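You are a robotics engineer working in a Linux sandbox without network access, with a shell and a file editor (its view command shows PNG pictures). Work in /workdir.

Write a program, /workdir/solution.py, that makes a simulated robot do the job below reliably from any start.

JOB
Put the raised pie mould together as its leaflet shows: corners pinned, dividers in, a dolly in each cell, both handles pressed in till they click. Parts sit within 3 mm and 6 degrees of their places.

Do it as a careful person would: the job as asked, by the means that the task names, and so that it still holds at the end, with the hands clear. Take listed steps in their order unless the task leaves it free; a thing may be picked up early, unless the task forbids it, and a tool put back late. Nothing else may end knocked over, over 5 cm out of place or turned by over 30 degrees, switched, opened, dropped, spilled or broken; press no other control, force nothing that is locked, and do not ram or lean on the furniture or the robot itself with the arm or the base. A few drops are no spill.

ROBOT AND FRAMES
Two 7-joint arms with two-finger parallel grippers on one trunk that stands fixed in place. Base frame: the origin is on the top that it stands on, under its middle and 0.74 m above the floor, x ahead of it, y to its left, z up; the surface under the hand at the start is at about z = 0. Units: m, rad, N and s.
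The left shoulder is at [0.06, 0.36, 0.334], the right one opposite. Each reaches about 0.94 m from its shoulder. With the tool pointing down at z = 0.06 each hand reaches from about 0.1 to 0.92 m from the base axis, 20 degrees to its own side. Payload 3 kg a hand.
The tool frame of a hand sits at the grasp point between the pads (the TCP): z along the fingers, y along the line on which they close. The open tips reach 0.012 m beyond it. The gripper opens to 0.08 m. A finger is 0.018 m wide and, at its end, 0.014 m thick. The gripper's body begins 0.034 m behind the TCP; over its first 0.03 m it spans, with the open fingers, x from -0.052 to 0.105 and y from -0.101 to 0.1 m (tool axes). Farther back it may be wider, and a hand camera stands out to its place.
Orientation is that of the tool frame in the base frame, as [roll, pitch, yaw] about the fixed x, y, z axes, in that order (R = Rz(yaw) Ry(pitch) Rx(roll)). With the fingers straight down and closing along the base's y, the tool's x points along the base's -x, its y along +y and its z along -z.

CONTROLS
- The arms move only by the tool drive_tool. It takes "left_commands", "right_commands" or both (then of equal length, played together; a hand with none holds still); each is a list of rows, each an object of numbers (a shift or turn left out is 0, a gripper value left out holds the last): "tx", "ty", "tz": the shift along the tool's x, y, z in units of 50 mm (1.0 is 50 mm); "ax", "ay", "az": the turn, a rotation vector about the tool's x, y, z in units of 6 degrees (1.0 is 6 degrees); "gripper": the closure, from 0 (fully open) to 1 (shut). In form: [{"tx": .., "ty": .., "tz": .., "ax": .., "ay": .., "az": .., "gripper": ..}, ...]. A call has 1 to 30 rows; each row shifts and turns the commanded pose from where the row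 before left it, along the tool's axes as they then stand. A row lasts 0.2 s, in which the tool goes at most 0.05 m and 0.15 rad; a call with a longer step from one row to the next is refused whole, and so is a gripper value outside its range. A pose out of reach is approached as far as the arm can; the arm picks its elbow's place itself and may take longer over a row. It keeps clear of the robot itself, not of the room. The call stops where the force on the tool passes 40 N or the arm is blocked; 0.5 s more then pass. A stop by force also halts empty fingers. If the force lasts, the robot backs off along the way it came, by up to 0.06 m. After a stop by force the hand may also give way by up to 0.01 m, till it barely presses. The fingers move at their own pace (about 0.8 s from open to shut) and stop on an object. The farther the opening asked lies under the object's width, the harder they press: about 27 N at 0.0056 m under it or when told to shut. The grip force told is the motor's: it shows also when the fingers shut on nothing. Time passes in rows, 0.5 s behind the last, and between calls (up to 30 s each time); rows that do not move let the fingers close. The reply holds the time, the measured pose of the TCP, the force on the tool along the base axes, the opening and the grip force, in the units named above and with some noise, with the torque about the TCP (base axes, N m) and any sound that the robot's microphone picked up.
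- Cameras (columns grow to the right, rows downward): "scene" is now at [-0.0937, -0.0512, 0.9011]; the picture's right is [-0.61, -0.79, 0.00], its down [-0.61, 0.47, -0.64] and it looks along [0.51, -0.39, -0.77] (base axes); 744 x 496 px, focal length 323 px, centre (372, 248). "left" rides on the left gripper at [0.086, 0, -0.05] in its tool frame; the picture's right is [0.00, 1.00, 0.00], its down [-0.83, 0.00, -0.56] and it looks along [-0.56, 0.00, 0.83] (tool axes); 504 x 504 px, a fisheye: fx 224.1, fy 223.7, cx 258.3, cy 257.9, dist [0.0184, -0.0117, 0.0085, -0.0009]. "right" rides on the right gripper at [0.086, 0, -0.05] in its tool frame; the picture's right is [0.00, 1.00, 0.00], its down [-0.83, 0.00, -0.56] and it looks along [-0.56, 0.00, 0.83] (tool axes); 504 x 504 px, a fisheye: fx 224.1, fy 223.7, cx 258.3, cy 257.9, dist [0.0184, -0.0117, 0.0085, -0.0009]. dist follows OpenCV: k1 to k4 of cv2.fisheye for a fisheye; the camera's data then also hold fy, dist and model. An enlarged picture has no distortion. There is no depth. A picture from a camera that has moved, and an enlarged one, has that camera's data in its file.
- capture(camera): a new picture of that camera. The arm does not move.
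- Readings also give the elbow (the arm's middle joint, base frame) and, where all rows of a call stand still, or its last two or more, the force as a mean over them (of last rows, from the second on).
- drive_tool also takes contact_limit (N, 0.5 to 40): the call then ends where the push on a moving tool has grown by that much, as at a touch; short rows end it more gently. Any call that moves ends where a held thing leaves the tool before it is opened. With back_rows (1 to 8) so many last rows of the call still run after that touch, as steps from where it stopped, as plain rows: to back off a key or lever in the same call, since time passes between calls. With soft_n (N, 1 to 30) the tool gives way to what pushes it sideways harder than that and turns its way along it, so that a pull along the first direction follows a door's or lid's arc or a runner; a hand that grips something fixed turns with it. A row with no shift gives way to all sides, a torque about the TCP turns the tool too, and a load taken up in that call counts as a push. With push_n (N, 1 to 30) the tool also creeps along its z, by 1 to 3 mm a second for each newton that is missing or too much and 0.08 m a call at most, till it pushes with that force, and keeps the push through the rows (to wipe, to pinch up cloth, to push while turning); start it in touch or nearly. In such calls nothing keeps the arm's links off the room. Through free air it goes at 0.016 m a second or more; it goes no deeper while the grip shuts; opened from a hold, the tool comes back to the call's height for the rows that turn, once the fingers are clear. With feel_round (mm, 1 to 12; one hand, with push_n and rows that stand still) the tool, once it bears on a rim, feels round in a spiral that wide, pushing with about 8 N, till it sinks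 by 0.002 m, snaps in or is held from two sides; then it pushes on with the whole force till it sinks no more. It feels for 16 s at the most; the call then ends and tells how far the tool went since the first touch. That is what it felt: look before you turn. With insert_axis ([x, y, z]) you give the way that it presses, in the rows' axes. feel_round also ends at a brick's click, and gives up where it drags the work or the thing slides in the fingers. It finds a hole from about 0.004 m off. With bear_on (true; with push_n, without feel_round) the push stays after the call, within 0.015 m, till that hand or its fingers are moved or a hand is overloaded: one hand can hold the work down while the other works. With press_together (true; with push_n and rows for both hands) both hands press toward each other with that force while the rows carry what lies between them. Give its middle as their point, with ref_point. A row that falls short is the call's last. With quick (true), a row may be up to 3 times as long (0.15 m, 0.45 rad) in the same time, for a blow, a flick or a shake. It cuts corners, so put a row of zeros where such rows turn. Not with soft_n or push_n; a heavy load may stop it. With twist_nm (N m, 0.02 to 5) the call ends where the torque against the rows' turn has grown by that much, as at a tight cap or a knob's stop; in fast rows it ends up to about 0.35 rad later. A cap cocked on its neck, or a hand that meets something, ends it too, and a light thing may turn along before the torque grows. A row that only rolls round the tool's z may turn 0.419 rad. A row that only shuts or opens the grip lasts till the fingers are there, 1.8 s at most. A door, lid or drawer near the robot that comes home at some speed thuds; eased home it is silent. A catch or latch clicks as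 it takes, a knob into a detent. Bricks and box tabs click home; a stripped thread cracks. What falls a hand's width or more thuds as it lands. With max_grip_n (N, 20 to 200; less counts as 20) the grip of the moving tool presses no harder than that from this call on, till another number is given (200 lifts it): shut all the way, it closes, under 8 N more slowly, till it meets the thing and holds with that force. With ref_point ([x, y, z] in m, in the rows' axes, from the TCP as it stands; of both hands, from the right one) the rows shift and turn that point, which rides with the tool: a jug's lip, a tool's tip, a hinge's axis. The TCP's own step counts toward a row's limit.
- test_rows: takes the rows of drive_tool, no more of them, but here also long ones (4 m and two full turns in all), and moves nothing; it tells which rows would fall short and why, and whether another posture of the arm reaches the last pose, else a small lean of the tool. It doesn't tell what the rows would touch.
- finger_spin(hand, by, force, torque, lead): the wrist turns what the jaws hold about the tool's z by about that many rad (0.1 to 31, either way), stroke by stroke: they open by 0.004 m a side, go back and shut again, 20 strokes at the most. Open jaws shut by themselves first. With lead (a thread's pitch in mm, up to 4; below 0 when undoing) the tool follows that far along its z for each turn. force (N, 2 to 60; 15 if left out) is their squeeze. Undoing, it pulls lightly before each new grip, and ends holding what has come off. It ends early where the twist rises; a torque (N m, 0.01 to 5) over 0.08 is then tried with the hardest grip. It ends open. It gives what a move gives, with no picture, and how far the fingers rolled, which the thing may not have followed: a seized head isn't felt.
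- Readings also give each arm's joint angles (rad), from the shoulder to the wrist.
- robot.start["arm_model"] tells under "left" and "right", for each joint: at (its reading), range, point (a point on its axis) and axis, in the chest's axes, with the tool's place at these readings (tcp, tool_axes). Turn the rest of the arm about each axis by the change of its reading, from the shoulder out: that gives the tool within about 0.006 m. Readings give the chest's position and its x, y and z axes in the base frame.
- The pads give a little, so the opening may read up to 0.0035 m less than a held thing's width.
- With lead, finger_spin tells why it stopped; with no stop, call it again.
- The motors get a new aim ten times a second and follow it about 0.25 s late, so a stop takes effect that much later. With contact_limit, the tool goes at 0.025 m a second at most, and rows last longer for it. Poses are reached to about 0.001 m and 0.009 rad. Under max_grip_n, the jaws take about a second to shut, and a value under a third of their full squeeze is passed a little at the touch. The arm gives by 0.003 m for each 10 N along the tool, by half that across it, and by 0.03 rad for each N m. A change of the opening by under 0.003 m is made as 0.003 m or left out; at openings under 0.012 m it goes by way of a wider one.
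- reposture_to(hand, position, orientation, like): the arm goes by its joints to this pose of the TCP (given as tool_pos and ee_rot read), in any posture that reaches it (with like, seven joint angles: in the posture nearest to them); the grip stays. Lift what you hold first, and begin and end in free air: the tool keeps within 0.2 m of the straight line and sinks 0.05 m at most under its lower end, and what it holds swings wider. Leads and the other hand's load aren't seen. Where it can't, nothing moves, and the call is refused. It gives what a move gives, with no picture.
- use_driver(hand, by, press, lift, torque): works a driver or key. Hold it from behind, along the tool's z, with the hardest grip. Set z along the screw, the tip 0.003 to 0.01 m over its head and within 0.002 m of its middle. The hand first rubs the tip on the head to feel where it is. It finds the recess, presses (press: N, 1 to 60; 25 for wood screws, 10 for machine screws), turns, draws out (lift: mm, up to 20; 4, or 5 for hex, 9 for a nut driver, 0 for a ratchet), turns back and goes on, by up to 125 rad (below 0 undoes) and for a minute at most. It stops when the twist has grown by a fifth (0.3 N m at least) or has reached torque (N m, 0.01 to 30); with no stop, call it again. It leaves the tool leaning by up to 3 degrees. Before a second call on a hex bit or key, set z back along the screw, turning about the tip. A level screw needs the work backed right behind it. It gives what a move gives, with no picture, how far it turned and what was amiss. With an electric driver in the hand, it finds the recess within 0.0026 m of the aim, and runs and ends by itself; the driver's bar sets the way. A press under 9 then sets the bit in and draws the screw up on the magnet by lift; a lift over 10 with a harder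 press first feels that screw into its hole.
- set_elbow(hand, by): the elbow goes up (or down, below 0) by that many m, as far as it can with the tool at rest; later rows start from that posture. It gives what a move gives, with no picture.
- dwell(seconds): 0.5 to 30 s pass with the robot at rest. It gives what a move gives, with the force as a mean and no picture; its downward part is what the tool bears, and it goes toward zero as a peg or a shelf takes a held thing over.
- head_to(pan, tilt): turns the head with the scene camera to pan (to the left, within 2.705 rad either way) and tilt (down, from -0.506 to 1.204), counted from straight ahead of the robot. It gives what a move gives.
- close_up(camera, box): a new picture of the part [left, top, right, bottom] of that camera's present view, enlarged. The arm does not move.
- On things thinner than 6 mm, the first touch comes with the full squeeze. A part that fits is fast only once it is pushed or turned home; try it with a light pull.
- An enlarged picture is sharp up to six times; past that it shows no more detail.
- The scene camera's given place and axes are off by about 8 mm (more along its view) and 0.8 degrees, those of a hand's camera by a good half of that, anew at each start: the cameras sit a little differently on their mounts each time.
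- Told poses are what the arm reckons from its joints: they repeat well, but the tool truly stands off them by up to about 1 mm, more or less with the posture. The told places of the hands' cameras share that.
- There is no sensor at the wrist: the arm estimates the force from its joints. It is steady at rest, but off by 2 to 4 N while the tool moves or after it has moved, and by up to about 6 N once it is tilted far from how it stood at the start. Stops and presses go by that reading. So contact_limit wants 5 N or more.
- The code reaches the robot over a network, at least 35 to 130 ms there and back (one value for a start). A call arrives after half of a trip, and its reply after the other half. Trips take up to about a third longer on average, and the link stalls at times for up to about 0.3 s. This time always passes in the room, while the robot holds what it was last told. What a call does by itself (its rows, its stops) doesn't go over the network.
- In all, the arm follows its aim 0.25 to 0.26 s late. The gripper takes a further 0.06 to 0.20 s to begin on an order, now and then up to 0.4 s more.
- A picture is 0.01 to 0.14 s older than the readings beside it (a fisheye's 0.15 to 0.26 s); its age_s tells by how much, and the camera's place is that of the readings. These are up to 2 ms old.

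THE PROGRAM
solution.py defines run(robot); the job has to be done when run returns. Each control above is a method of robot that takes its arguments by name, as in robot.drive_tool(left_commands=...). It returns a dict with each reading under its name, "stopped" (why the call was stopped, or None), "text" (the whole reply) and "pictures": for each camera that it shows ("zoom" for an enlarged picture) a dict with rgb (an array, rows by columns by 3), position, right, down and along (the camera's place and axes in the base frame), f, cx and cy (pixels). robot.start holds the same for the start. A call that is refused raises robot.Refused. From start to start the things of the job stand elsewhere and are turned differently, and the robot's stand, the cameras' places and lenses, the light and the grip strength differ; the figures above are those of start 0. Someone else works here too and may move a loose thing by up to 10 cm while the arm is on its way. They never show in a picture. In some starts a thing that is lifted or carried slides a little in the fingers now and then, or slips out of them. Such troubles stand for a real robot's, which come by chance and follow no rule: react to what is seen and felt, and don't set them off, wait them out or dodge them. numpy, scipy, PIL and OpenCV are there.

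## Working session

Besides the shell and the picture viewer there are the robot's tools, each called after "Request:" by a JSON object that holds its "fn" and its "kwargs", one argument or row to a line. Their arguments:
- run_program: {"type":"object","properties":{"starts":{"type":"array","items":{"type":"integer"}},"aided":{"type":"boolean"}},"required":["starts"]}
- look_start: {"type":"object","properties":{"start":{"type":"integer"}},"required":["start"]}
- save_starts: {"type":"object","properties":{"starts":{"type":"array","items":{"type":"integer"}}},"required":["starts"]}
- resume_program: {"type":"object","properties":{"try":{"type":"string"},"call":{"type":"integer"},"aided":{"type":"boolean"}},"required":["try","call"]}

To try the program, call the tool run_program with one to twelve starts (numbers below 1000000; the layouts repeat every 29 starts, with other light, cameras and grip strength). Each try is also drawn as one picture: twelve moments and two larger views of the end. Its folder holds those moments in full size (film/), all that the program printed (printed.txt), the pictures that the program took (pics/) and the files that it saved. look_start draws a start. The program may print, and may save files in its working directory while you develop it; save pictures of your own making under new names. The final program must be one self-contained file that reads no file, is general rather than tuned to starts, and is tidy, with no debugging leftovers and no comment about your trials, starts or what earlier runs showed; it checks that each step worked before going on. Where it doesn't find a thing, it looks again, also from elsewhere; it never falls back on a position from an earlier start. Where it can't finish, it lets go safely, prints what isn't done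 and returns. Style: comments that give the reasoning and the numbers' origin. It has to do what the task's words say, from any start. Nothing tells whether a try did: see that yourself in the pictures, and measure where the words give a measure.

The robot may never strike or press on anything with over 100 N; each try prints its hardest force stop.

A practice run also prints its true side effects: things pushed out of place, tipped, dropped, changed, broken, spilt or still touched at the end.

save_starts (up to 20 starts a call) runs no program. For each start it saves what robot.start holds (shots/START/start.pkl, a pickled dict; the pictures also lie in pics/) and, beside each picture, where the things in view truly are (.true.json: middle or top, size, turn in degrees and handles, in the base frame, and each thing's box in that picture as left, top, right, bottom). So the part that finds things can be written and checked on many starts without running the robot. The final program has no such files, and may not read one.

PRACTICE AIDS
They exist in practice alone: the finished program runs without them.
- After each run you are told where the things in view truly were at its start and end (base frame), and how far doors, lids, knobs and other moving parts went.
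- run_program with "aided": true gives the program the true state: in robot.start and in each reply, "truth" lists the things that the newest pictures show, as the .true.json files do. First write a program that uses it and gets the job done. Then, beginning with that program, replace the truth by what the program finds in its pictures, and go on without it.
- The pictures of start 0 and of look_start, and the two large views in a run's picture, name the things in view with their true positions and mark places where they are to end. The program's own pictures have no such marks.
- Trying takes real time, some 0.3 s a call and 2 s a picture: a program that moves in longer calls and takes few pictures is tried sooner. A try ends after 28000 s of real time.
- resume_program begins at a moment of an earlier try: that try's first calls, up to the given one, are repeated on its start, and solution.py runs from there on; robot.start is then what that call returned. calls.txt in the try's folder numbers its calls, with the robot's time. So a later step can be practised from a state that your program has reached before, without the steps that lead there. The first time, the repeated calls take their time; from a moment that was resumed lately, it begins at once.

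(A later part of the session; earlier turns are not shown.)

```bash
cd /workdir && ls && wc -l src/* && ls tools exp | head -120 && ls -d runs/* 2>/dev/null | tail -20
```

```text
cases.json
exp
pics
runs
shots
solution.py
src
start0
tools
view
   107 src/a_head.py
   110 src/b_shape.py
   254 src/c_parts.py
   153 src/d_view.py
   343 src/e_scene.py
   184 src/e_stray.py
   208 src/f_arm.py
   328 src/g_plan.py
   252 src/g_rescue.py
   146 src/h_robot.py
   712 src/i_job.py
  2797 total
exp:
a1.py
a2.py
a3.py
a4.py
b1.py
b2.py
b3.py
c1.py
c2.py
c3.py
c4.py
c5.py
d1.py
d2.py
d3.py
d4.py
d5.py
e1.py
e2.py
e3.py
e4.py
e5.py
e6.py
e7.py
e8.py
f1.py
g1.py
h1.py
h2.py
h3.py
h4.py
h5.py
h6.py
h7.py
h8.py
h9.py
k1.py
k2.py
k3.py
k4.py
kin.py
l1.py
lib.py
m1.py
m2.py
m3.py
m4.py
m5.py
m6.py
m7.py
m8.py
m9.py
mount.pkl
mounts2.pkl
p0.py
p1.py
p2.py
p3.py
p4.py
p5.py
p6.py
p7.py
pnp.pkl
r1.py
r2.py
rooms.pkl
s0.py
s1.py
s2.py
s3.py
u1.py
u2.py
u3.py
u4.py
u5.py
u6.py
u7.py
u8.py
u9.py
v1.py
v2.py
v3.py
x10.py
x11.py
x5.py
x6.py
x7.py
x8.py
x9.py

tools:
bs.py
build.py
case.py
dev.py
devhooks.py
dr.sh
ed.py
layouts.py
lg.sh
mock.py
mont.py
mv.py
ortho.py
plot.py
rect.py
resume.py
rl.sh
shots.py
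st.py
state.py
sv.py
runs/035_start128
runs/035_start129
runs/035_start132
runs/035_start134
runs/035_start135
runs/035_start136
runs/036_start131
runs/037_start127
runs/038_start96
runs/039_start128
runs/039_start129
runs/039_start130
runs/039_start132
runs/039_start134
runs/039_start135
runs/039_start136
runs/039_start139
runs/040_start136
runs/041_start136
runs/042_start136
```

```bash
cd /workdir && cat src/i_job.py
```

```text
# ------------------------------------------------------------------------------- job

TOUCH = 8       # N; the force reading wanders by up to 4 N in a move
EMPTY = 0.0015  # fingers that shut further hold nothing: the thinnest part has 3 mm


class Job:
    def __init__(self, robot):
        self.arm, self.left = Arm(robot, "right"), Arm(robot, "left")
        self.arm.other, self.left.other = self.left, self.arm
        self.scene = scene = Scene()
        _state['scene'] = self.scene  #dev
        self.failures = 0  # of the present step
        self.troubles = Trouble, robot.Refused
        # What is still to be found on the table, each with the kit that stands in it.
        self.unseen = [(Thing("leaflet", LEAFLET), []) for _ in range(2)]
        self.unseen += [(scene.base, []), (scene.rack, IN_RACK), (Thing("tray", TRAY), []),
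                        (scene.block, IN_BLOCK)]
        self.unseen += [(Thing(DOLLY.name, DOLLY.shape, kind=DOLLY), []) for _ in range(3)]

    @property
    def held(self):
        return self.scene.load(self.arm)

    @property
    def bar(self):
        """Support below which a thing counts as moved; less once a new search has confirmed it."""
        return max(SURE - 0.06 * self.failures, 0.3)

    # ---- getting about

    def room(self, arm):
        load = self.scene.load(arm)
        return Room(self.scene, arm, arm.gap, load, load and (load.shape, load.local))

    def travel(self, q, arm=None):
        arm = arm or self.arm
        arm.over, room = None, self.room(arm)
        for _ in range(3):
            exact = all(map(arm.go, Route(room, arm.q, q).find()))
            there = np.allclose(arm.aim, arm.chain(q)[8])
            if exact or there and np.isfinite(strain(room, arm.q[None])[0]):
                arm.over = arm.aim
                return self.feel_grip()
        arm.shunned.append(q)
        raise Trouble("the arm does not take the posture that was planned")

    def visit(self, poses):
        """Go to the handiest of some poses of the tool; False if the arm reaches none."""
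        room = self.room(self.arm)
        q = np.vstack([np.zeros((0, 7))] + [self.arm.postures(T) for T in poses])
        if len(q):
            cost = strain(room, q) + 0.2 * norm(q - self.arm.q) + abs(q[:, 2])
            cost[room.for_hand(self.arm.chain(q)[:, 8]) < 0.02] = np.inf
            if np.isfinite(cost.min()):
                self.travel(q[cost.argmin()])
                return True
        return False

    def approach(self, T):
        """Go down to T: quickly above the tallest things, then feeling the way."""
        arm = self.arm
        quick = backed(T, max(0.108 - self.room(arm).hand.lowest(T[None])[0], 0.004))
        free = quick[2, 3] > arm.aim[2, 3] - 0.015 or arm.line(quick)
        if not (free and arm.line(T, contact_limit=TOUCH)):
            raise Trouble("the hand met something on its way down")
        if apart(arm.tool, T) > 0.004:
            arm.shunned.append(arm.q)
            raise Trouble("the arm fell short")

    def lower(self, T, point, close):
        """Go down to T so that a point of the tool ends close to its line; False at a touch.

        The joints' friction leaves a miss that hardly changes while the way stays the same.
        So the hand steps aside first, and always arrives from above.
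        """
        arm, aim = self.arm, T
        for _ in range(4):
            lag = (apply(arm.aim, point) - apply(arm.tool, point))[:2]
            aim = flat(*0.6 * (lag - (aim - T)[:2, 3])) @ aim
            above = backed(aim, max(apart(arm.aim, aim), 0.006))
            if not arm.line(above, aim, contact_limit=TOUCH):
                return False
            miss = apply(T, point) - apply(arm.tool, point)
            note('      miss', (miss * 1000).round(1), 'lag', (lag * 1000).round(1), (turn_of(inv(T) @ arm.tool) * 1000).round(), arm.force)
            if norm(miss) > 0.005:
                arm.shunned.append(arm.q)
                raise Trouble("the arm fell short")
            if norm(miss[:2]) < close:
                break
        return True

    def rise(self):
        """Go back up to the height from which the hand came."""
        arm = self.arm
        if arm.over is not None and arm.over[2, 3] > arm.aim[2, 3] + 0.002:
            steep = (backed(arm.aim, 1) - arm.aim)[2, 3]
            if not arm.line(backed(arm.aim, (arm.over - arm.aim)[2, 3] / steep)):
                self.feel_grip()
                raise Trouble("the hand was stopped on its way up")

    # ---- looking

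    def overview(self, again):
        """Whole pictures from above the table; the second time from other sides."""
        views = []
        for y in (-0.42, -0.18, 0.08) if not again else (0.0, -0.3, -0.46, -0.7):
            views += self.picture_from_above(y, again)
        return views

    def picture_from_above(self, y, again=False):
        # 0.34 m up the hand is above the leaflets, and the camera sees the table's whole depth.
        poses = [flat(0.42, y, 0.34) @ hand_down(PI, 0.3)]
        if again:
            poses = [flat(x, y, 0.28) @ hand_down(yaw, 0.4)
                     for x in (0.3, 0.38) for yaw in (-PI / 2, 0, PI / 2)]
        ready = self.visit(poses) and (self.arm.calibrated or self.arm.calibrate())
        return [self.arm.look()] if ready else []

    def survey(self):
        """Find whatever is not known yet, or no longer where it was."""
        scene, views = self.scene, []
        for again in (False, True):
            views += self.overview(again)
            if not views:
                continue
            if scene.side is UNSEEN:
                scene.side = TopView(views).table_side() or UNSEEN
            if scene.side is not UNSEEN and scene.side < -0.73 and not again:
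                views += self.picture_from_above(-0.6)
            scene.first_views = scene.first_views or views[:]
            missing = self.find_all(TopView(views, self.held))
            if not missing and scene.side is not UNSEEN:
                return
        raise Trouble(f"the {missing or 'edge of the table'} is not to be seen")

    def find_all(self, top):
        """Bring the scene up to date from a top view; returns the name of what is missing."""
        scene = self.scene
        for thing in scene.present():
            if thing.astray and not thing.holder:
                scene.lose(thing)
            elif not thing.holder:
                fit = scene.measure_on_table(thing, top.nearest(thing.pose))
                if fit.support > (0 if thing.shape in (LEAFLET, TRAY) else SURE):
                    thing.put(on_table(fit.pose), None)
                elif not scene.find(thing, top, True):
                    if not thing.kind:
                        return thing.name
                    scene.lose(thing)
        while self.unseen:
            thing, kit = self.unseen[0]
            group = [thing] + [Thing(kind.name, kind.shape, T, thing, kind) for kind, T in kit]
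            scene.things += group
            if not scene.find(thing, top, False):
                del scene.things[-len(group):]
                if thing.shape not in (LEAFLET, TRAY) or not scene.things:  # not the other kit's
                    return thing.name
            elif thing.shape is LEAFLET:  # it leans on the back wall
                scene.back = min(scene.back, thing.corners()[:, 0].max())
            elif thing.shape in (RACK, TRAY):
                scene.left = thing.corners()[:, 1].max() + 0.02
            del self.unseen[0]
        lost = itertools.chain((part for part in scene.things if part.lost), self.knocked_over(top))
        return next((part.name for part in lost if not self.seek(part, top)), None)

    def knocked_over(self, top):
        """Once something has fallen: yield the parts that no longer stand where they stood."""
        scene = self.scene
        holders = [scene.rack, scene.block] + [scene.base] * bool(scene.loose(PIN))  # then it is firm
        for part in scene.present() if any(thing.fell for thing in scene.things) else ():
            fit = functools.partial(scene.measure, part, spread=part.kind and part.kind.play)
            if part.holder in holders and fit(top.nearest(part.pose)).support < LIKELY:
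                views = self.look_round(part, part.pose)
                if views and fit(views).support < 0.3:
                    note('KNOCKED', part.name)
                    scene.lose(part)
                    yield part

    def look_round(self, part, T):
        """Close pictures of a part at T from three sides, each about 25 degrees off the vertical."""
        views, middle = [], apply(T, part.shape.middle())
        size = norm(np.ptp(part.shape.corners(), axis=0)) / 2 + 0.025
        self.arm.open_to(0.08)
        for side in np.arange(3) * 2 * PI / 3 + PI:
            for off in 0.1, 0.04:
                eye = flat(*middle[:2], 0.22 + middle[2], side) @ flat(off) @ flat(yaw=-side)
                poses = [eye @ hand_down(yaw, lean) @ pose(-self.arm.mount[:3, 3])
                         for yaw in np.arange(12) * PI / 6 for lean in (0.1, 0.4, 0.7)]
                if self.visit([P for P in poses
                               if unit(apply(inv(P @ self.arm.mount), middle))[2] > 0.92]):
                    views.append(self.arm.look(middle + size * SIDES))
                    break
        return views

    def seek(self, part, top):
        """Find a lost part, however it lies: look closely wherever it seems to be."""
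        scene = self.scene
        for guess in itertools.islice(suspects(scene, part, top), 5):
            views = self.look_round(part, guess)
            if views:
                spots = apply(guess, part.shape.middle())[:2] + RNG.normal(0, 0.015, (3000, 2))
                hunt = Hunt(scene, part, views)
                fit = scene.measure_freely(part, views, [guess] + hunt.best(spots, 60000), 2, hunt.doubts)
                note('SEEK', part.name, apply(fit.pose, part.shape.middle()), fit.pose[2, :3], fit.support, fit.evidence)
                if fit.support > (LIKELY if len(views) > 1 else SURE):
                    part.put(fit.pose, None)
                    scene.settle(part, scene.right_way_round(part, views))
                    return True
        return False

    def prepare(self):
        """Park the left arm, find the kit and measure where the hand's camera sits."""
        left = self.left
        if abs(left.q - REST).max() > 0.3:  # draw it in before it swings
            self.travel(np.r_[left.q[0], -0.3, 0, 2.1, 0, 1.3, left.q[6]], left)
            self.travel(REST, left)
        self.survey()

    def locate(self, thing):
        """Measure anew, from above, where a thing is; returns the picture."""
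        view = self.arm.look(thing.corners())
        if thing.astray:
            fit = self.scene.measure_freely(thing, [view], [thing.pose], 1)
        else:
            thing.put(on_table(thing.pose), None)
            fit = self.scene.measure_on_table(thing, [view])
            if fit.support < self.bar:  # what stands in it has some play
                fit = self.scene.measure_on_table(thing, [view], alone=True)
        if fit.support < self.bar - 0.1 * thing.astray:
            raise Trouble(f"the {thing.name} is not where it was")
        thing.put(fit.pose, thing.holder)
        return view

    def slipped(self):
        """The parts that a hand should hold, but on which its fingers have shut too far."""
        return [part for arm in (self.arm, self.left) for part in self.scene.riders(arm)
                if arm.gap < 0.5 * part.width]

    def feel_grip(self):
        for part in self.slipped():
            raise Trouble(f"the {part.name} has slipped out of the fingers")

    def see_hold(self, part):
        """Measure from scratch how a part sits in a hand: slid, swung or, if round, spun."""
        hand = part.holder
        view = hand.look(part.corners())
        guesses = [raised(part.pose, -z * MM) for z in (0, 7, 14)]
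        guesses += [hand.tool @ pose(turn=swing * Y) @ part.local for swing in (-0.3, -0.15, 0.15, 0.3)]
        spins = [flat(yaw=k * PI / 6) for k in ((0, -1, 1) if part.kind is DOLLY else [0])]
        same = self.scene.measure(part, [view], STEADY)
        fit = self.scene.measure_freely(part, [view], [T @ spin for T in guesses for spin in spins])
        note('HOLD', part.name, (inv(hand.tool) @ fit.pose - part.local)[:3] @ np.r_[part.shape.middle(), 1] * 1000, turn_of(inv(hand.tool) @ fit.pose @ inv(part.local)), '%.2f %d same %.2f %d' % (fit.support, fit.evidence, same.support, same.evidence))
        if fit.support > LIKELY and fit.evidence > 1.15 * same.evidence:  # clearly better
            part.put(fit.pose, hand)
            part.taken = part.local
        return view

    def see_grip(self, view):
        """Measure how the held part sits in the fingers: as before, slid or twisted.

        Seen edge-on or half hidden, a part fits the picture in many poses.  So the old pose
        is given up only where its edges are missing and another pose fits clearly better.
        """
        arm, part = self.arm, self.held
        self.feel_grip()
        part.put(arm.tool @ part.taken, arm)
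        pads = flat(*arm.tool[:3, 3], np.arctan2(-arm.tool[0, 1], arm.tool[1, 1]))
        fit = functools.partial(self.scene.measure, part, [view], pivot=pads)
        roll = 14 if part.kind is PIN else 5  # flat pads align all but a pin's short head
        best = fit((1.5, 0.6, 1.2, roll, 10, 6), starts=[np.eye(4)] * 4)
        slides = [flat(z=z * MM) for z in (13, 7, -6, -10, -13, -16, -20, -26)]
        others = fit((1.5, 0.6, 2.2, roll, 12, 6), starts=slides), fit(TWISTED, starts=[np.eye(4)] * 3)
        other = max(others, key=lambda f: f.support)
        if other.support > max(1.13 - best.doubt, SURE):
            best, part.taken = other, inv(arm.tool) @ other.pose
            note('   SLID', others.index(other))
        # From above the camera judges heights to 4 mm only; the slot it stood in tells better.
        part.put(raised(best.pose, (arm.tool @ part.taken - best.pose)[2, 3]), arm)

    # ---- moving a part

    def grasp(self, plan):
        """Shut the fingers on a part; returns where it stood, or None if the plan is stale."""
        arm, scene, part = self.arm, self.scene, plan.part
        slotted = bool(part.holder) and not part.astray
        arm.open_to(plan.width + TAKE_PLAY)
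        self.travel(plan.over_part)
        planned = part.pose
        above = self.locate(part.holder if slotted else part)
        if apart(planned, part.pose) > 0.01 or norm(turn_of(inv(planned) @ part.pose)) > 0.12:
            note('STALE')
            return None

        def grip():  # the pads set upright a part that leans in its slot
            return (part.pose if part.astray else upright(part.pose, plan.grip[2, 3])) @ plan.grip

        self.approach(backed(grip(), 0.028))
        view = arm.look(part.corners())
        fit = (scene.measure(part, [view], part.kind.play) if slotted else
< truncated lines 301-396 >
...ip[:3, 3], plan.grip[:3, 2], plan.pinch)
        self.travel(REST, taker)
        sighted = taker.calibrated or taker.calibrate()
        taker.open_to(plan.width + TAKE_PLAY)
        self.travel(q, giver)
        self.travel(plan.over_part, taker)
        taker.over = giver.over = None
        planned = part.pose @ plan.grip
        views = [self.see_hold(part)]
        T = part.pose @ plan.grip
        if apart(T, planned) > 0.005 or norm(turn_of(inv(planned) @ T)) > 0.1:
            note('STALE')
            return
        try:
            for by in 0.045, 0:  # the taker aims by its own camera, which shares its arm's error
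                if sighted:
                    views.append(taker.look(part.corners()))
                    fit = scene.measure(part, views[1:], NEARLY, pivot=T, starts=[np.eye(4)] * 4)
                    note('   taker sees', (inv(T) @ fit.pose @ plan.grip)[:3, 3] * 1000, fit.support)
                    T = fit.pose @ plan.grip if fit.support > 0.3 else T
                if not taker.line(drawn(T, by + 0.035), drawn(T, by), contact_limit=TOUCH):
                    raise Trouble(f"the {taker.name} hand met the {part.name} too early")
            grip = inv(scene.right_way_round(part, views)) @ part.pose @ plan.grip
            self.shut(taker, plan)
        except Trouble:
            self.leave(taker, plan.width)
            raise
        width, part.width, part.astray, part.taken = part.width, plan.width, plan.pinch, inv(grip)
        part.put(taker.tool @ part.taken, taker)
        self.leave(giver, width)

    def insert(self, plan):
        """Lower the held part into its place; True if it went all the way."""
        arm, scene, part, holder = self.arm, self.scene, plan.part, plan.holder

        def goal(above):
            return pose_of(holder) @ plan.place @ flat(z=above) @ inv(part.local)

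        def height():
            self.feel_grip()
            return (part.pose - pose_of(holder) @ plan.place)[2, 3]

        def look_down(by):
            view = arm.look(np.vstack([part.corners(), part.corners() - [0, 0, by]]))
            self.see_grip(view)
            return view

        gates = part.kind.gates if holder else [0.008]
        look_down(0.015)
        above = self.locate(holder) if holder else None
        self.approach(goal(gates[0] + 0.009))
        view = look_down(height())
        if holder:  # by its own edges: what stands in it has half a millimetre of play
            holder.put(scene.measure(holder, [above, view], STEADY, alone=True).pose, None)
        short = early(part.kind, inv(part.local))

        def sink(force):
            # The hand aims too deep, so that it is the seat that stops it, and slowly at the end.
            levels = [short] if short else np.array([4, 2, 0, -2, -4, -8]) * MM
            steps = [raised(arm.aim, level - height()) for level in levels if level < height()]
            return not steps or arm.line(*steps, contact_limit=force)

        def stuck():
            """On a rim.  A part that binds deep down is left in, or it would lift a wall out."""
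            note('   binds', height() * 1000, arm.force) if height() > short + 0.004 else 0
            return height() > min(gates[-1] / 2, 0.025)

        if all(self.lower(goal(gate + 0.003), part.local[:3, 3], 0.0007) for gate in gates):
            sink(TOUCH)
        if holder and stuck():  # a chamfer that meets the rim has to nudge the loose base first
            sink(TOUCH + 4)
        for _ in range(2):      # a pin has two knuckles to find
            if holder and stuck() and arm.feel_in(12):
                sink(TOUCH)
            else:
                break
        note('   seat', (inv(pose_of(holder) @ plan.place) @ part.pose)[:3, 3] * 1000, arm.force)
        seated = not stuck() and height() > short - 0.005
        arm.line(arm.tool)
        return seated

    def press(self, done):
        """Push down by 2 mm (7 N) at a time till done() holds; a catch takes up to 25 N."""
        arm = self.arm
        for _ in range(14):
            if done() or arm.force[2] > 30 or not arm.line(raised(arm.aim, -0.002)):
                break
            note('   press', arm.tool[2, 3], arm.force, arm.clicks)
        arm.line(arm.tool)
        return done()

    def let_go(self, top, width):
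        """Open the fingers and draw their tips a centimetre above the given height."""
        arm = self.arm
        arm.open_to(width + PUT_PLAY)
        if not arm.line(backed(arm.aim, top + 0.012 - fingertip(arm.aim)[2]), step=0.008):
            raise Trouble("the fingers caught on something")

    def put(self, plan):
        arm, scene, part = self.arm, self.scene, plan.part
        clicks, in_base = arm.clicks, plan.holder is scene.base
        for _ in range(2):
            self.travel(plan.over_place)
            if self.insert(plan) or arm.clicks > clicks:
                break
            if not arm.line(raised(arm.aim, 0.015), step=0.003, contact_limit=20):
                self.feel_grip()
                break  # it sticks: the rest is done from the top
            self.rise()
        else:
            raise Trouble(f"the {part.name} does not go into its place")
        short, top = early(part.kind, inv(part.local)), part.corners()[:, 2].max()
        pushed = (part.pose - pose_of(plan.holder) @ plan.place)[:2, 3]
        if in_base and part.kind is HANDLE:
            part.clicked = self.press(lambda: arm.clicks > clicks)
        if in_base and part.kind is LONG:  # at the inner sides of their slots they wedge a divider
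            arm.line(pose(0.0012 * part.pose[:3, 1]) @ arm.aim)
        part.put(pose_of(plan.holder) @ plan.place, plan.holder)
        self.let_go(top, plan.width)
        if in_base:
            if norm(pushed) > 0.002:
                self.locate(scene.base)
            part.home = not short and (part.clicked or part.kind is not HANDLE) and self.sits(part)
            if not part.home:
                self.press_on_top(part)
        self.rise()

    def sits(self, part):
        """Whether the camera sees a part within the task's 3 mm and 6 degrees of its place."""
        fit = self.scene.measure(part, [self.arm.look(part.corners())], part.kind.play)
        return fit.support > LIKELY and norm(fit.x[:3]) < 0.003 and norm(fit.x[3:]) < np.radians(6)

    def press_on_top(self, part):
        """Press a part home with the shut fingertips, and feel that it stands at its height."""
        arm, clicks = self.arm, self.arm.clicks
        arm.open_to(0)
        if arm.gap > EMPTY:
            raise Trouble("there is something between the fingers")
        top = apply(part.pose, part.shape.bounds()[1] * [0, 0, 1])
        T = pose(top - fingertip(arm.aim)) @ arm.aim
        arm.line(raised(T, (arm.aim - T)[2, 3]), raised(T, -0.008), contact_limit=TOUCH)
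        if part.kind is HANDLE and not part.clicked:
            part.clicked = self.press(lambda: arm.clicks > clicks)
        elif (arm.tool - T)[2, 3] > 0.0015:
            self.press(lambda: (arm.tool - T)[2, 3] < 0.0005)
        note('   patted', (arm.tool - T)[2, 3], arm.force)
        if abs((arm.tool - T)[2, 3]) > 0.003:
            self.scene.lose(part)
            raise Trouble(f"the {part.name} does not sit in its place")
        if part.kind is HANDLE and not part.clicked:
            raise Trouble("the handle did not click")
        part.home = True

    def press_again(self, part):
        """Go back to a part that stands in its place but is not known to be home."""
        self.arm.open_to(0)
        self.travel(plan_press(self.scene, self.arm, part))
        self.locate(self.scene.base)
        self.press_on_top(part)
        self.rise()

    def tow(self, plan):
        """Drag the base by a part that stands in it."""
        arm, base = self.arm, self.scene.base
        if self.grasp(plan) is None:
            raise Trouble("the base has been moved")
        start, end = on_table(base.pose), inv(base.pose) @ plan.place
        held = inv(start) @ arm.aim
        path = tow_path(start, np.r_[end[:2, 3], 0, yaw_of(end)])
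        free = arm.line(*[T @ held for T in path], contact_limit=20)
        note('   towed', arm.force, arm.gap, arm.tool[:3, 3] - arm.aim[:3, 3])
        arm.line(arm.tool)
        base.put(on_table(arm.tool @ inv(held)), None)
        self.let_go(plan.part.corners()[:, 2].max(), plan.width)
        self.rise()
        self.locate(base)
        if not free:
            raise Trouble("the base did not slide freely")

    # ---- the whole

    def get_clear(self):
        """Take the hand up after a step that went wrong."""
        arm = self.arm
        arm.line(arm.aim)
        if not self.held:
            arm.open_to(arm.gap + PUT_PLAY)
        for part in self.scene.things:
            if part.lost or part in self.slipped() and part.holder.gap < EMPTY:
                self.scene.lose(part)
        for part in self.slipped():  # it has twisted round, and must not fall from up high
            part.width, part.astray = float(part.holder.gap), True
            self.rise()
            self.lay_down(part)
        self.rise()
        if self.scene.things:
            self.travel(REST, self.left)

    def persist(self, step):
        """Do a step; after trouble look again and repeat it."""
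        trouble = None
        for self.failures in range(9):
            try:
                if trouble:
                    print(f"Looking again, because {trouble}.")
                    note('TROUBLE', trouble)
                    self.get_clear()
                    self.survey()
                return step()
            except self.troubles as error:
                trouble = error
        raise trouble

    def make_room(self):
        """Drag the base to where the rest is easier to reach; False if it is best left alone."""
        parts = self.scene.riders(self.scene.base)
        for kind in HANDLE, LONG, SHORT:
            part = next((part for part in parts if part.kind is kind and part.home), None)
            if part:
                plan = plan_tow(self.scene, self.arm, part)
                if plan:
                    self.tow(plan)
                return bool(plan)
        return False

    def work_on(self, kind):
        """Do the next thing that the parts of a kind need."""
        arm, scene = self.arm, self.scene
        for part in scene.riders(scene.base):
            if not part.home:
                self.press_again(part)
        in_vain = self.failures in (3, 6)  # time to change how a fallen part lies
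        for part in scene.riders(self.left) + scene.riders(arm):
            if part.astray and in_vain:
                self.lay_down(part)
                return self.survey()
            if part.astray:
                return self.pass_over(part)
            self.see_hold(part)
        parts = sorted(scene.loose(kind), key=lambda part: -part.pose[1, 3])  # by the wall last
        parts = scene.riders(arm) or parts
        fallen = [part for part in parts if part.astray]
        plan = not in_vain and self.plan_rescue(fallen[0]) if fallen else plan_move(scene, arm, parts)
        if plan:
            note('PICK', plan.cost, plan.width, plan.grip[:3, 3], plan.grip[:3, 2]) if plan.pinch else note('MOVE', kind.name, plan.holder and plan.holder.name, plan.place[:2, 3], 'cost %.1f lean %.2f' % (plan.cost, np.arcsin(plan.grip[2, 0])), plan.over_part.round(1), plan.over_place.round(1), 't', _state['time'])
            if not self.held:
                self.take(plan)
            if self.held and not plan.pinch:
                self.put(plan)
                if plan.part.fell:  # picking it up may have disturbed its neighbours
                    self.survey()
        elif fallen:
            self.nudge(fallen[0])
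        elif self.held:
            self.pass_over(self.held)
        elif parts and not self.make_room():
            raise Trouble(f"the hand has no way to move a {kind.name}")

    def plan_rescue(self, part):
        """What to take when a part has fallen; None if that part had better be pushed first."""
        arm, scene = self.arm, self.scene
        plan = tilt_of(part.pose) < 0.5 and plan_move(scene, arm, [part]) or plan_pick(scene, arm, part)
        # Above a cost of 7 a pinch is both shallow and askew: it is tried once pushes did no good.
        if plan and (not plan.pinch or plan.cost < 7 + 2 * part.nudges):
            return plan
        # Its fellows may be in the way; they go first, unless it lies in theirs.
        base = Boxes.of([(BASE, scene.base.pose)])
        if base.to_points(apply(part.pose, part.shape.points) * (X + Y)).min() < 0.02:
            return None
        return plan_move(scene, arm, [other for other in scene.loose(part.kind) if not other.astray])

    def undone(self):
        """The parts that are not home yet, in the leaflet's order."""
        return [part for kind in ORDER for part in self.scene.things
                if part.kind is kind and not part.home]

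    def assemble(self):
        self.persist(self.prepare)
        towing = [SHORT, LONG, HANDLE]  # the first of each pair gives the hand a grip on the base
        for _ in range(100):  # fifteen parts, a few of them moved twice, and ample to spare
            if not self.undone():
                return
            kind = self.undone()[0].kind
            if kind in towing and [part.astray for part in self.scene.loose(kind)] == [False] and not self.held:
                towing.remove(kind)
                self.persist(self.make_room)
            self.persist(functools.partial(self.work_on, kind))
        raise Trouble("the work does not get on")

    def withdraw(self):
        """Set down what the hand still holds, and take the hand well above the work."""
        with contextlib.suppress(*self.troubles):
            self.get_clear()
            if self.held and not self.held.astray:
                spots = free_spots(self.scene, self.held)
                plans = (plan_transfer(self.scene, self.arm, self.held, holder, [T])
                         for holder, T in spots)
                for plan in itertools.islice(filter(None, plans), 1):
                    self.put(plan)
        with contextlib.suppress(*self.troubles):
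            for part in self.scene.riders(self.arm) + self.scene.riders(self.left):
                self.lay_down(part)
        with contextlib.suppress(*self.troubles):
            self.picture_from_above(-0.3)


def run(robot):
    job = Job(robot)
    try:
        job.assemble()
        print("The mould is together: every part is in its place and both handles have clicked.")
    except job.troubles as trouble:
        left = collections.Counter(part.name for part in job.undone())
        names = ", ".join(f"{count} x {name}" for name, count in left.items())
        print(f"Not finished, because {trouble}. Not in place: {names or 'all parts'}.")
        note('GAVE UP', trouble)
    job.withdraw()
```

```bash
cd /workdir && sed -n 298,400p src/i_job.py
```

```text
        self.approach(backed(grip(), 0.028))
        view = arm.look(part.corners())
        fit = (scene.measure(part, [view], part.kind.play) if slotted else
               scene.measure_freely(part, [above, view], [part.pose], 1) if part.astray else
               scene.measure_on_table(part, [above, view]))
        if fit.support < self.bar - 0.15:  # this close, the hand's shadow takes some edges
            part.lost = self.failures > 0  # one poor look is not enough for that
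            raise Trouble(f"the {part.name} is not under the fingers")
        slot = part.local
        part.put(fit.pose, part.holder)
        T, part.local = grip(), slot if slotted else part.local
        low = plan.pinch and scene.near_ground(fingertip(T))
        if not self.lower(backed(T, 0.004 * low), np.zeros(3), 0.0012):
            raise Trouble(f"the fingers met something at the {part.name}")
        if low:  # a flat part is 3 or 4 mm high: the tips have to touch what it lies on
            arm.line(backed(arm.aim, -0.011), step=0.002, contact_limit=6)
            arm.line(arm.tool)
            note('   pinch', (arm.tool - T)[:3, 3] * 1000, arm.force)
        part.lost = True  # till the fingers have felt it
        self.shut(arm, plan)
        part.lost = False
        return fit.pose

    def shut(self, arm, plan):
        """The pads give by up to 3.5 mm; a part that is pinched askew turns and gets narrower."""
        arm.open_to(0)
        note('   gap', arm.gap, arm.force)
        least = max(plan.width - (0.025 if plan.pinch else 0.0035), EMPTY)
        if not least < arm.gap < plan.width + 0.003:
            raise Trouble(f"the fingers shut to {arm.gap / MM:.1f} mm on the {plan.part.name}")

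    def take(self, plan):
        arm, part = self.arm, plan.part
        stood = self.grasp(plan)
        if stood is None:
            return
        fallen, part.astray = part.astray, plan.pinch
        if plan.pinch:
            part.width = float(arm.gap)
            part.taken = squared(part.kind, inv(arm.tool) @ stood, part.width)
        else:  # the pads draw the part into their middle plane; within that it stays as it stood
            miss = inv(arm.tool) @ stood @ plan.grip
            part.taken = pose(miss[:3, 3] * [1, 0, 1], turn_of(miss) * [0, 1, 0]) @ inv(plan.grip)
            part.width = plan.width
        part.put(arm.tool @ part.taken, arm)
        out = way_out(self.room(arm), arm.aim) if fallen else [backed(arm.aim, 0.028)]  # of a 26 mm hole
        note('   out', [(P - arm.aim)[:3, 3] for P in out[:2]]) if fallen else 0
        if not arm.line(*out, contact_limit=25):
            raise Trouble(f"the {part.name} did not come out freely")
        self.rise()
        self.feel_grip()

    def nudge(self, part):
        """Push a fallen part some way along with the shut fingers, and see where it ends."""
        arm = self.arm
        part.nudges += 1
        if part.nudges > 8:
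            raise Trouble(f"the {part.name} lies where the hand has no grip on it")
        over, start, end = plan_nudge(self.scene, arm, part)
        note('NUDGE', fingertip(start), (end - start)[:2, 3], start[:3, 2])
        arm.open_to(0)
        self.travel(over)
        self.locate(part)
        self.approach(raised(start, 0.004))
        low = self.scene.near_ground(fingertip(start))
        arm.line(raised(start, -0.008 * low), step=0.002, contact_limit=6)
        self.scene.lose(part)
        way = (end - start)[:3, 3]
        arm.line(pose(way) @ arm.tool, contact_limit=TOUCH + 2)
        arm.line(pose(-0.004 * unit(way)) @ arm.aim)
        self.rise()
        self.survey()

    def lay_down(self, part):
        """Lay a part on the bare table, with whichever hand and grip holds it."""
        arm = part.holder
        over, T = plan_lay_down(self.scene, arm, part)
        note('LAY DOWN', part.name, T[:3, 3])
        self.travel(over, arm)
        arm.line(backed(T, -0.005), contact_limit=TOUCH)
        self.scene.lose(part)
        arm.open_to(part.width + PUT_PLAY)
        if not arm.line(arm.over, step=0.01):
            raise Trouble("the hand was stopped on its way up")
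        self.travel(REST, self.left)

    def leave(self, arm, width):
        """Open a hand that shares a part with the other one, and take it out of the way."""
        arm.open_to(width + TAKE_PLAY)
        if not (arm.line(drawn(arm.aim, 0.03), step=0.006) and arm.line(drawn(arm.aim, 0.07))):
            raise Trouble("the hands caught on each other")
        self.travel(REST, arm)

    def pass_over(self, part):
        """Pass a part from the hand that holds it to the other one."""
        scene, giver, taker = self.scene, part.holder, part.holder.other
        self.see_hold(part)
        q, plan = plan_pass(scene, giver, part)
        note('PASS', taker.name, plan.cost, plan.width, plan.grip[:3, 3], plan.grip[:3, 2], plan.pinch)
        self.travel(REST, taker)
        sighted = taker.calibrated or taker.calibrate()
        taker.open_to(plan.width + TAKE_PLAY)
        self.travel(q, giver)
```

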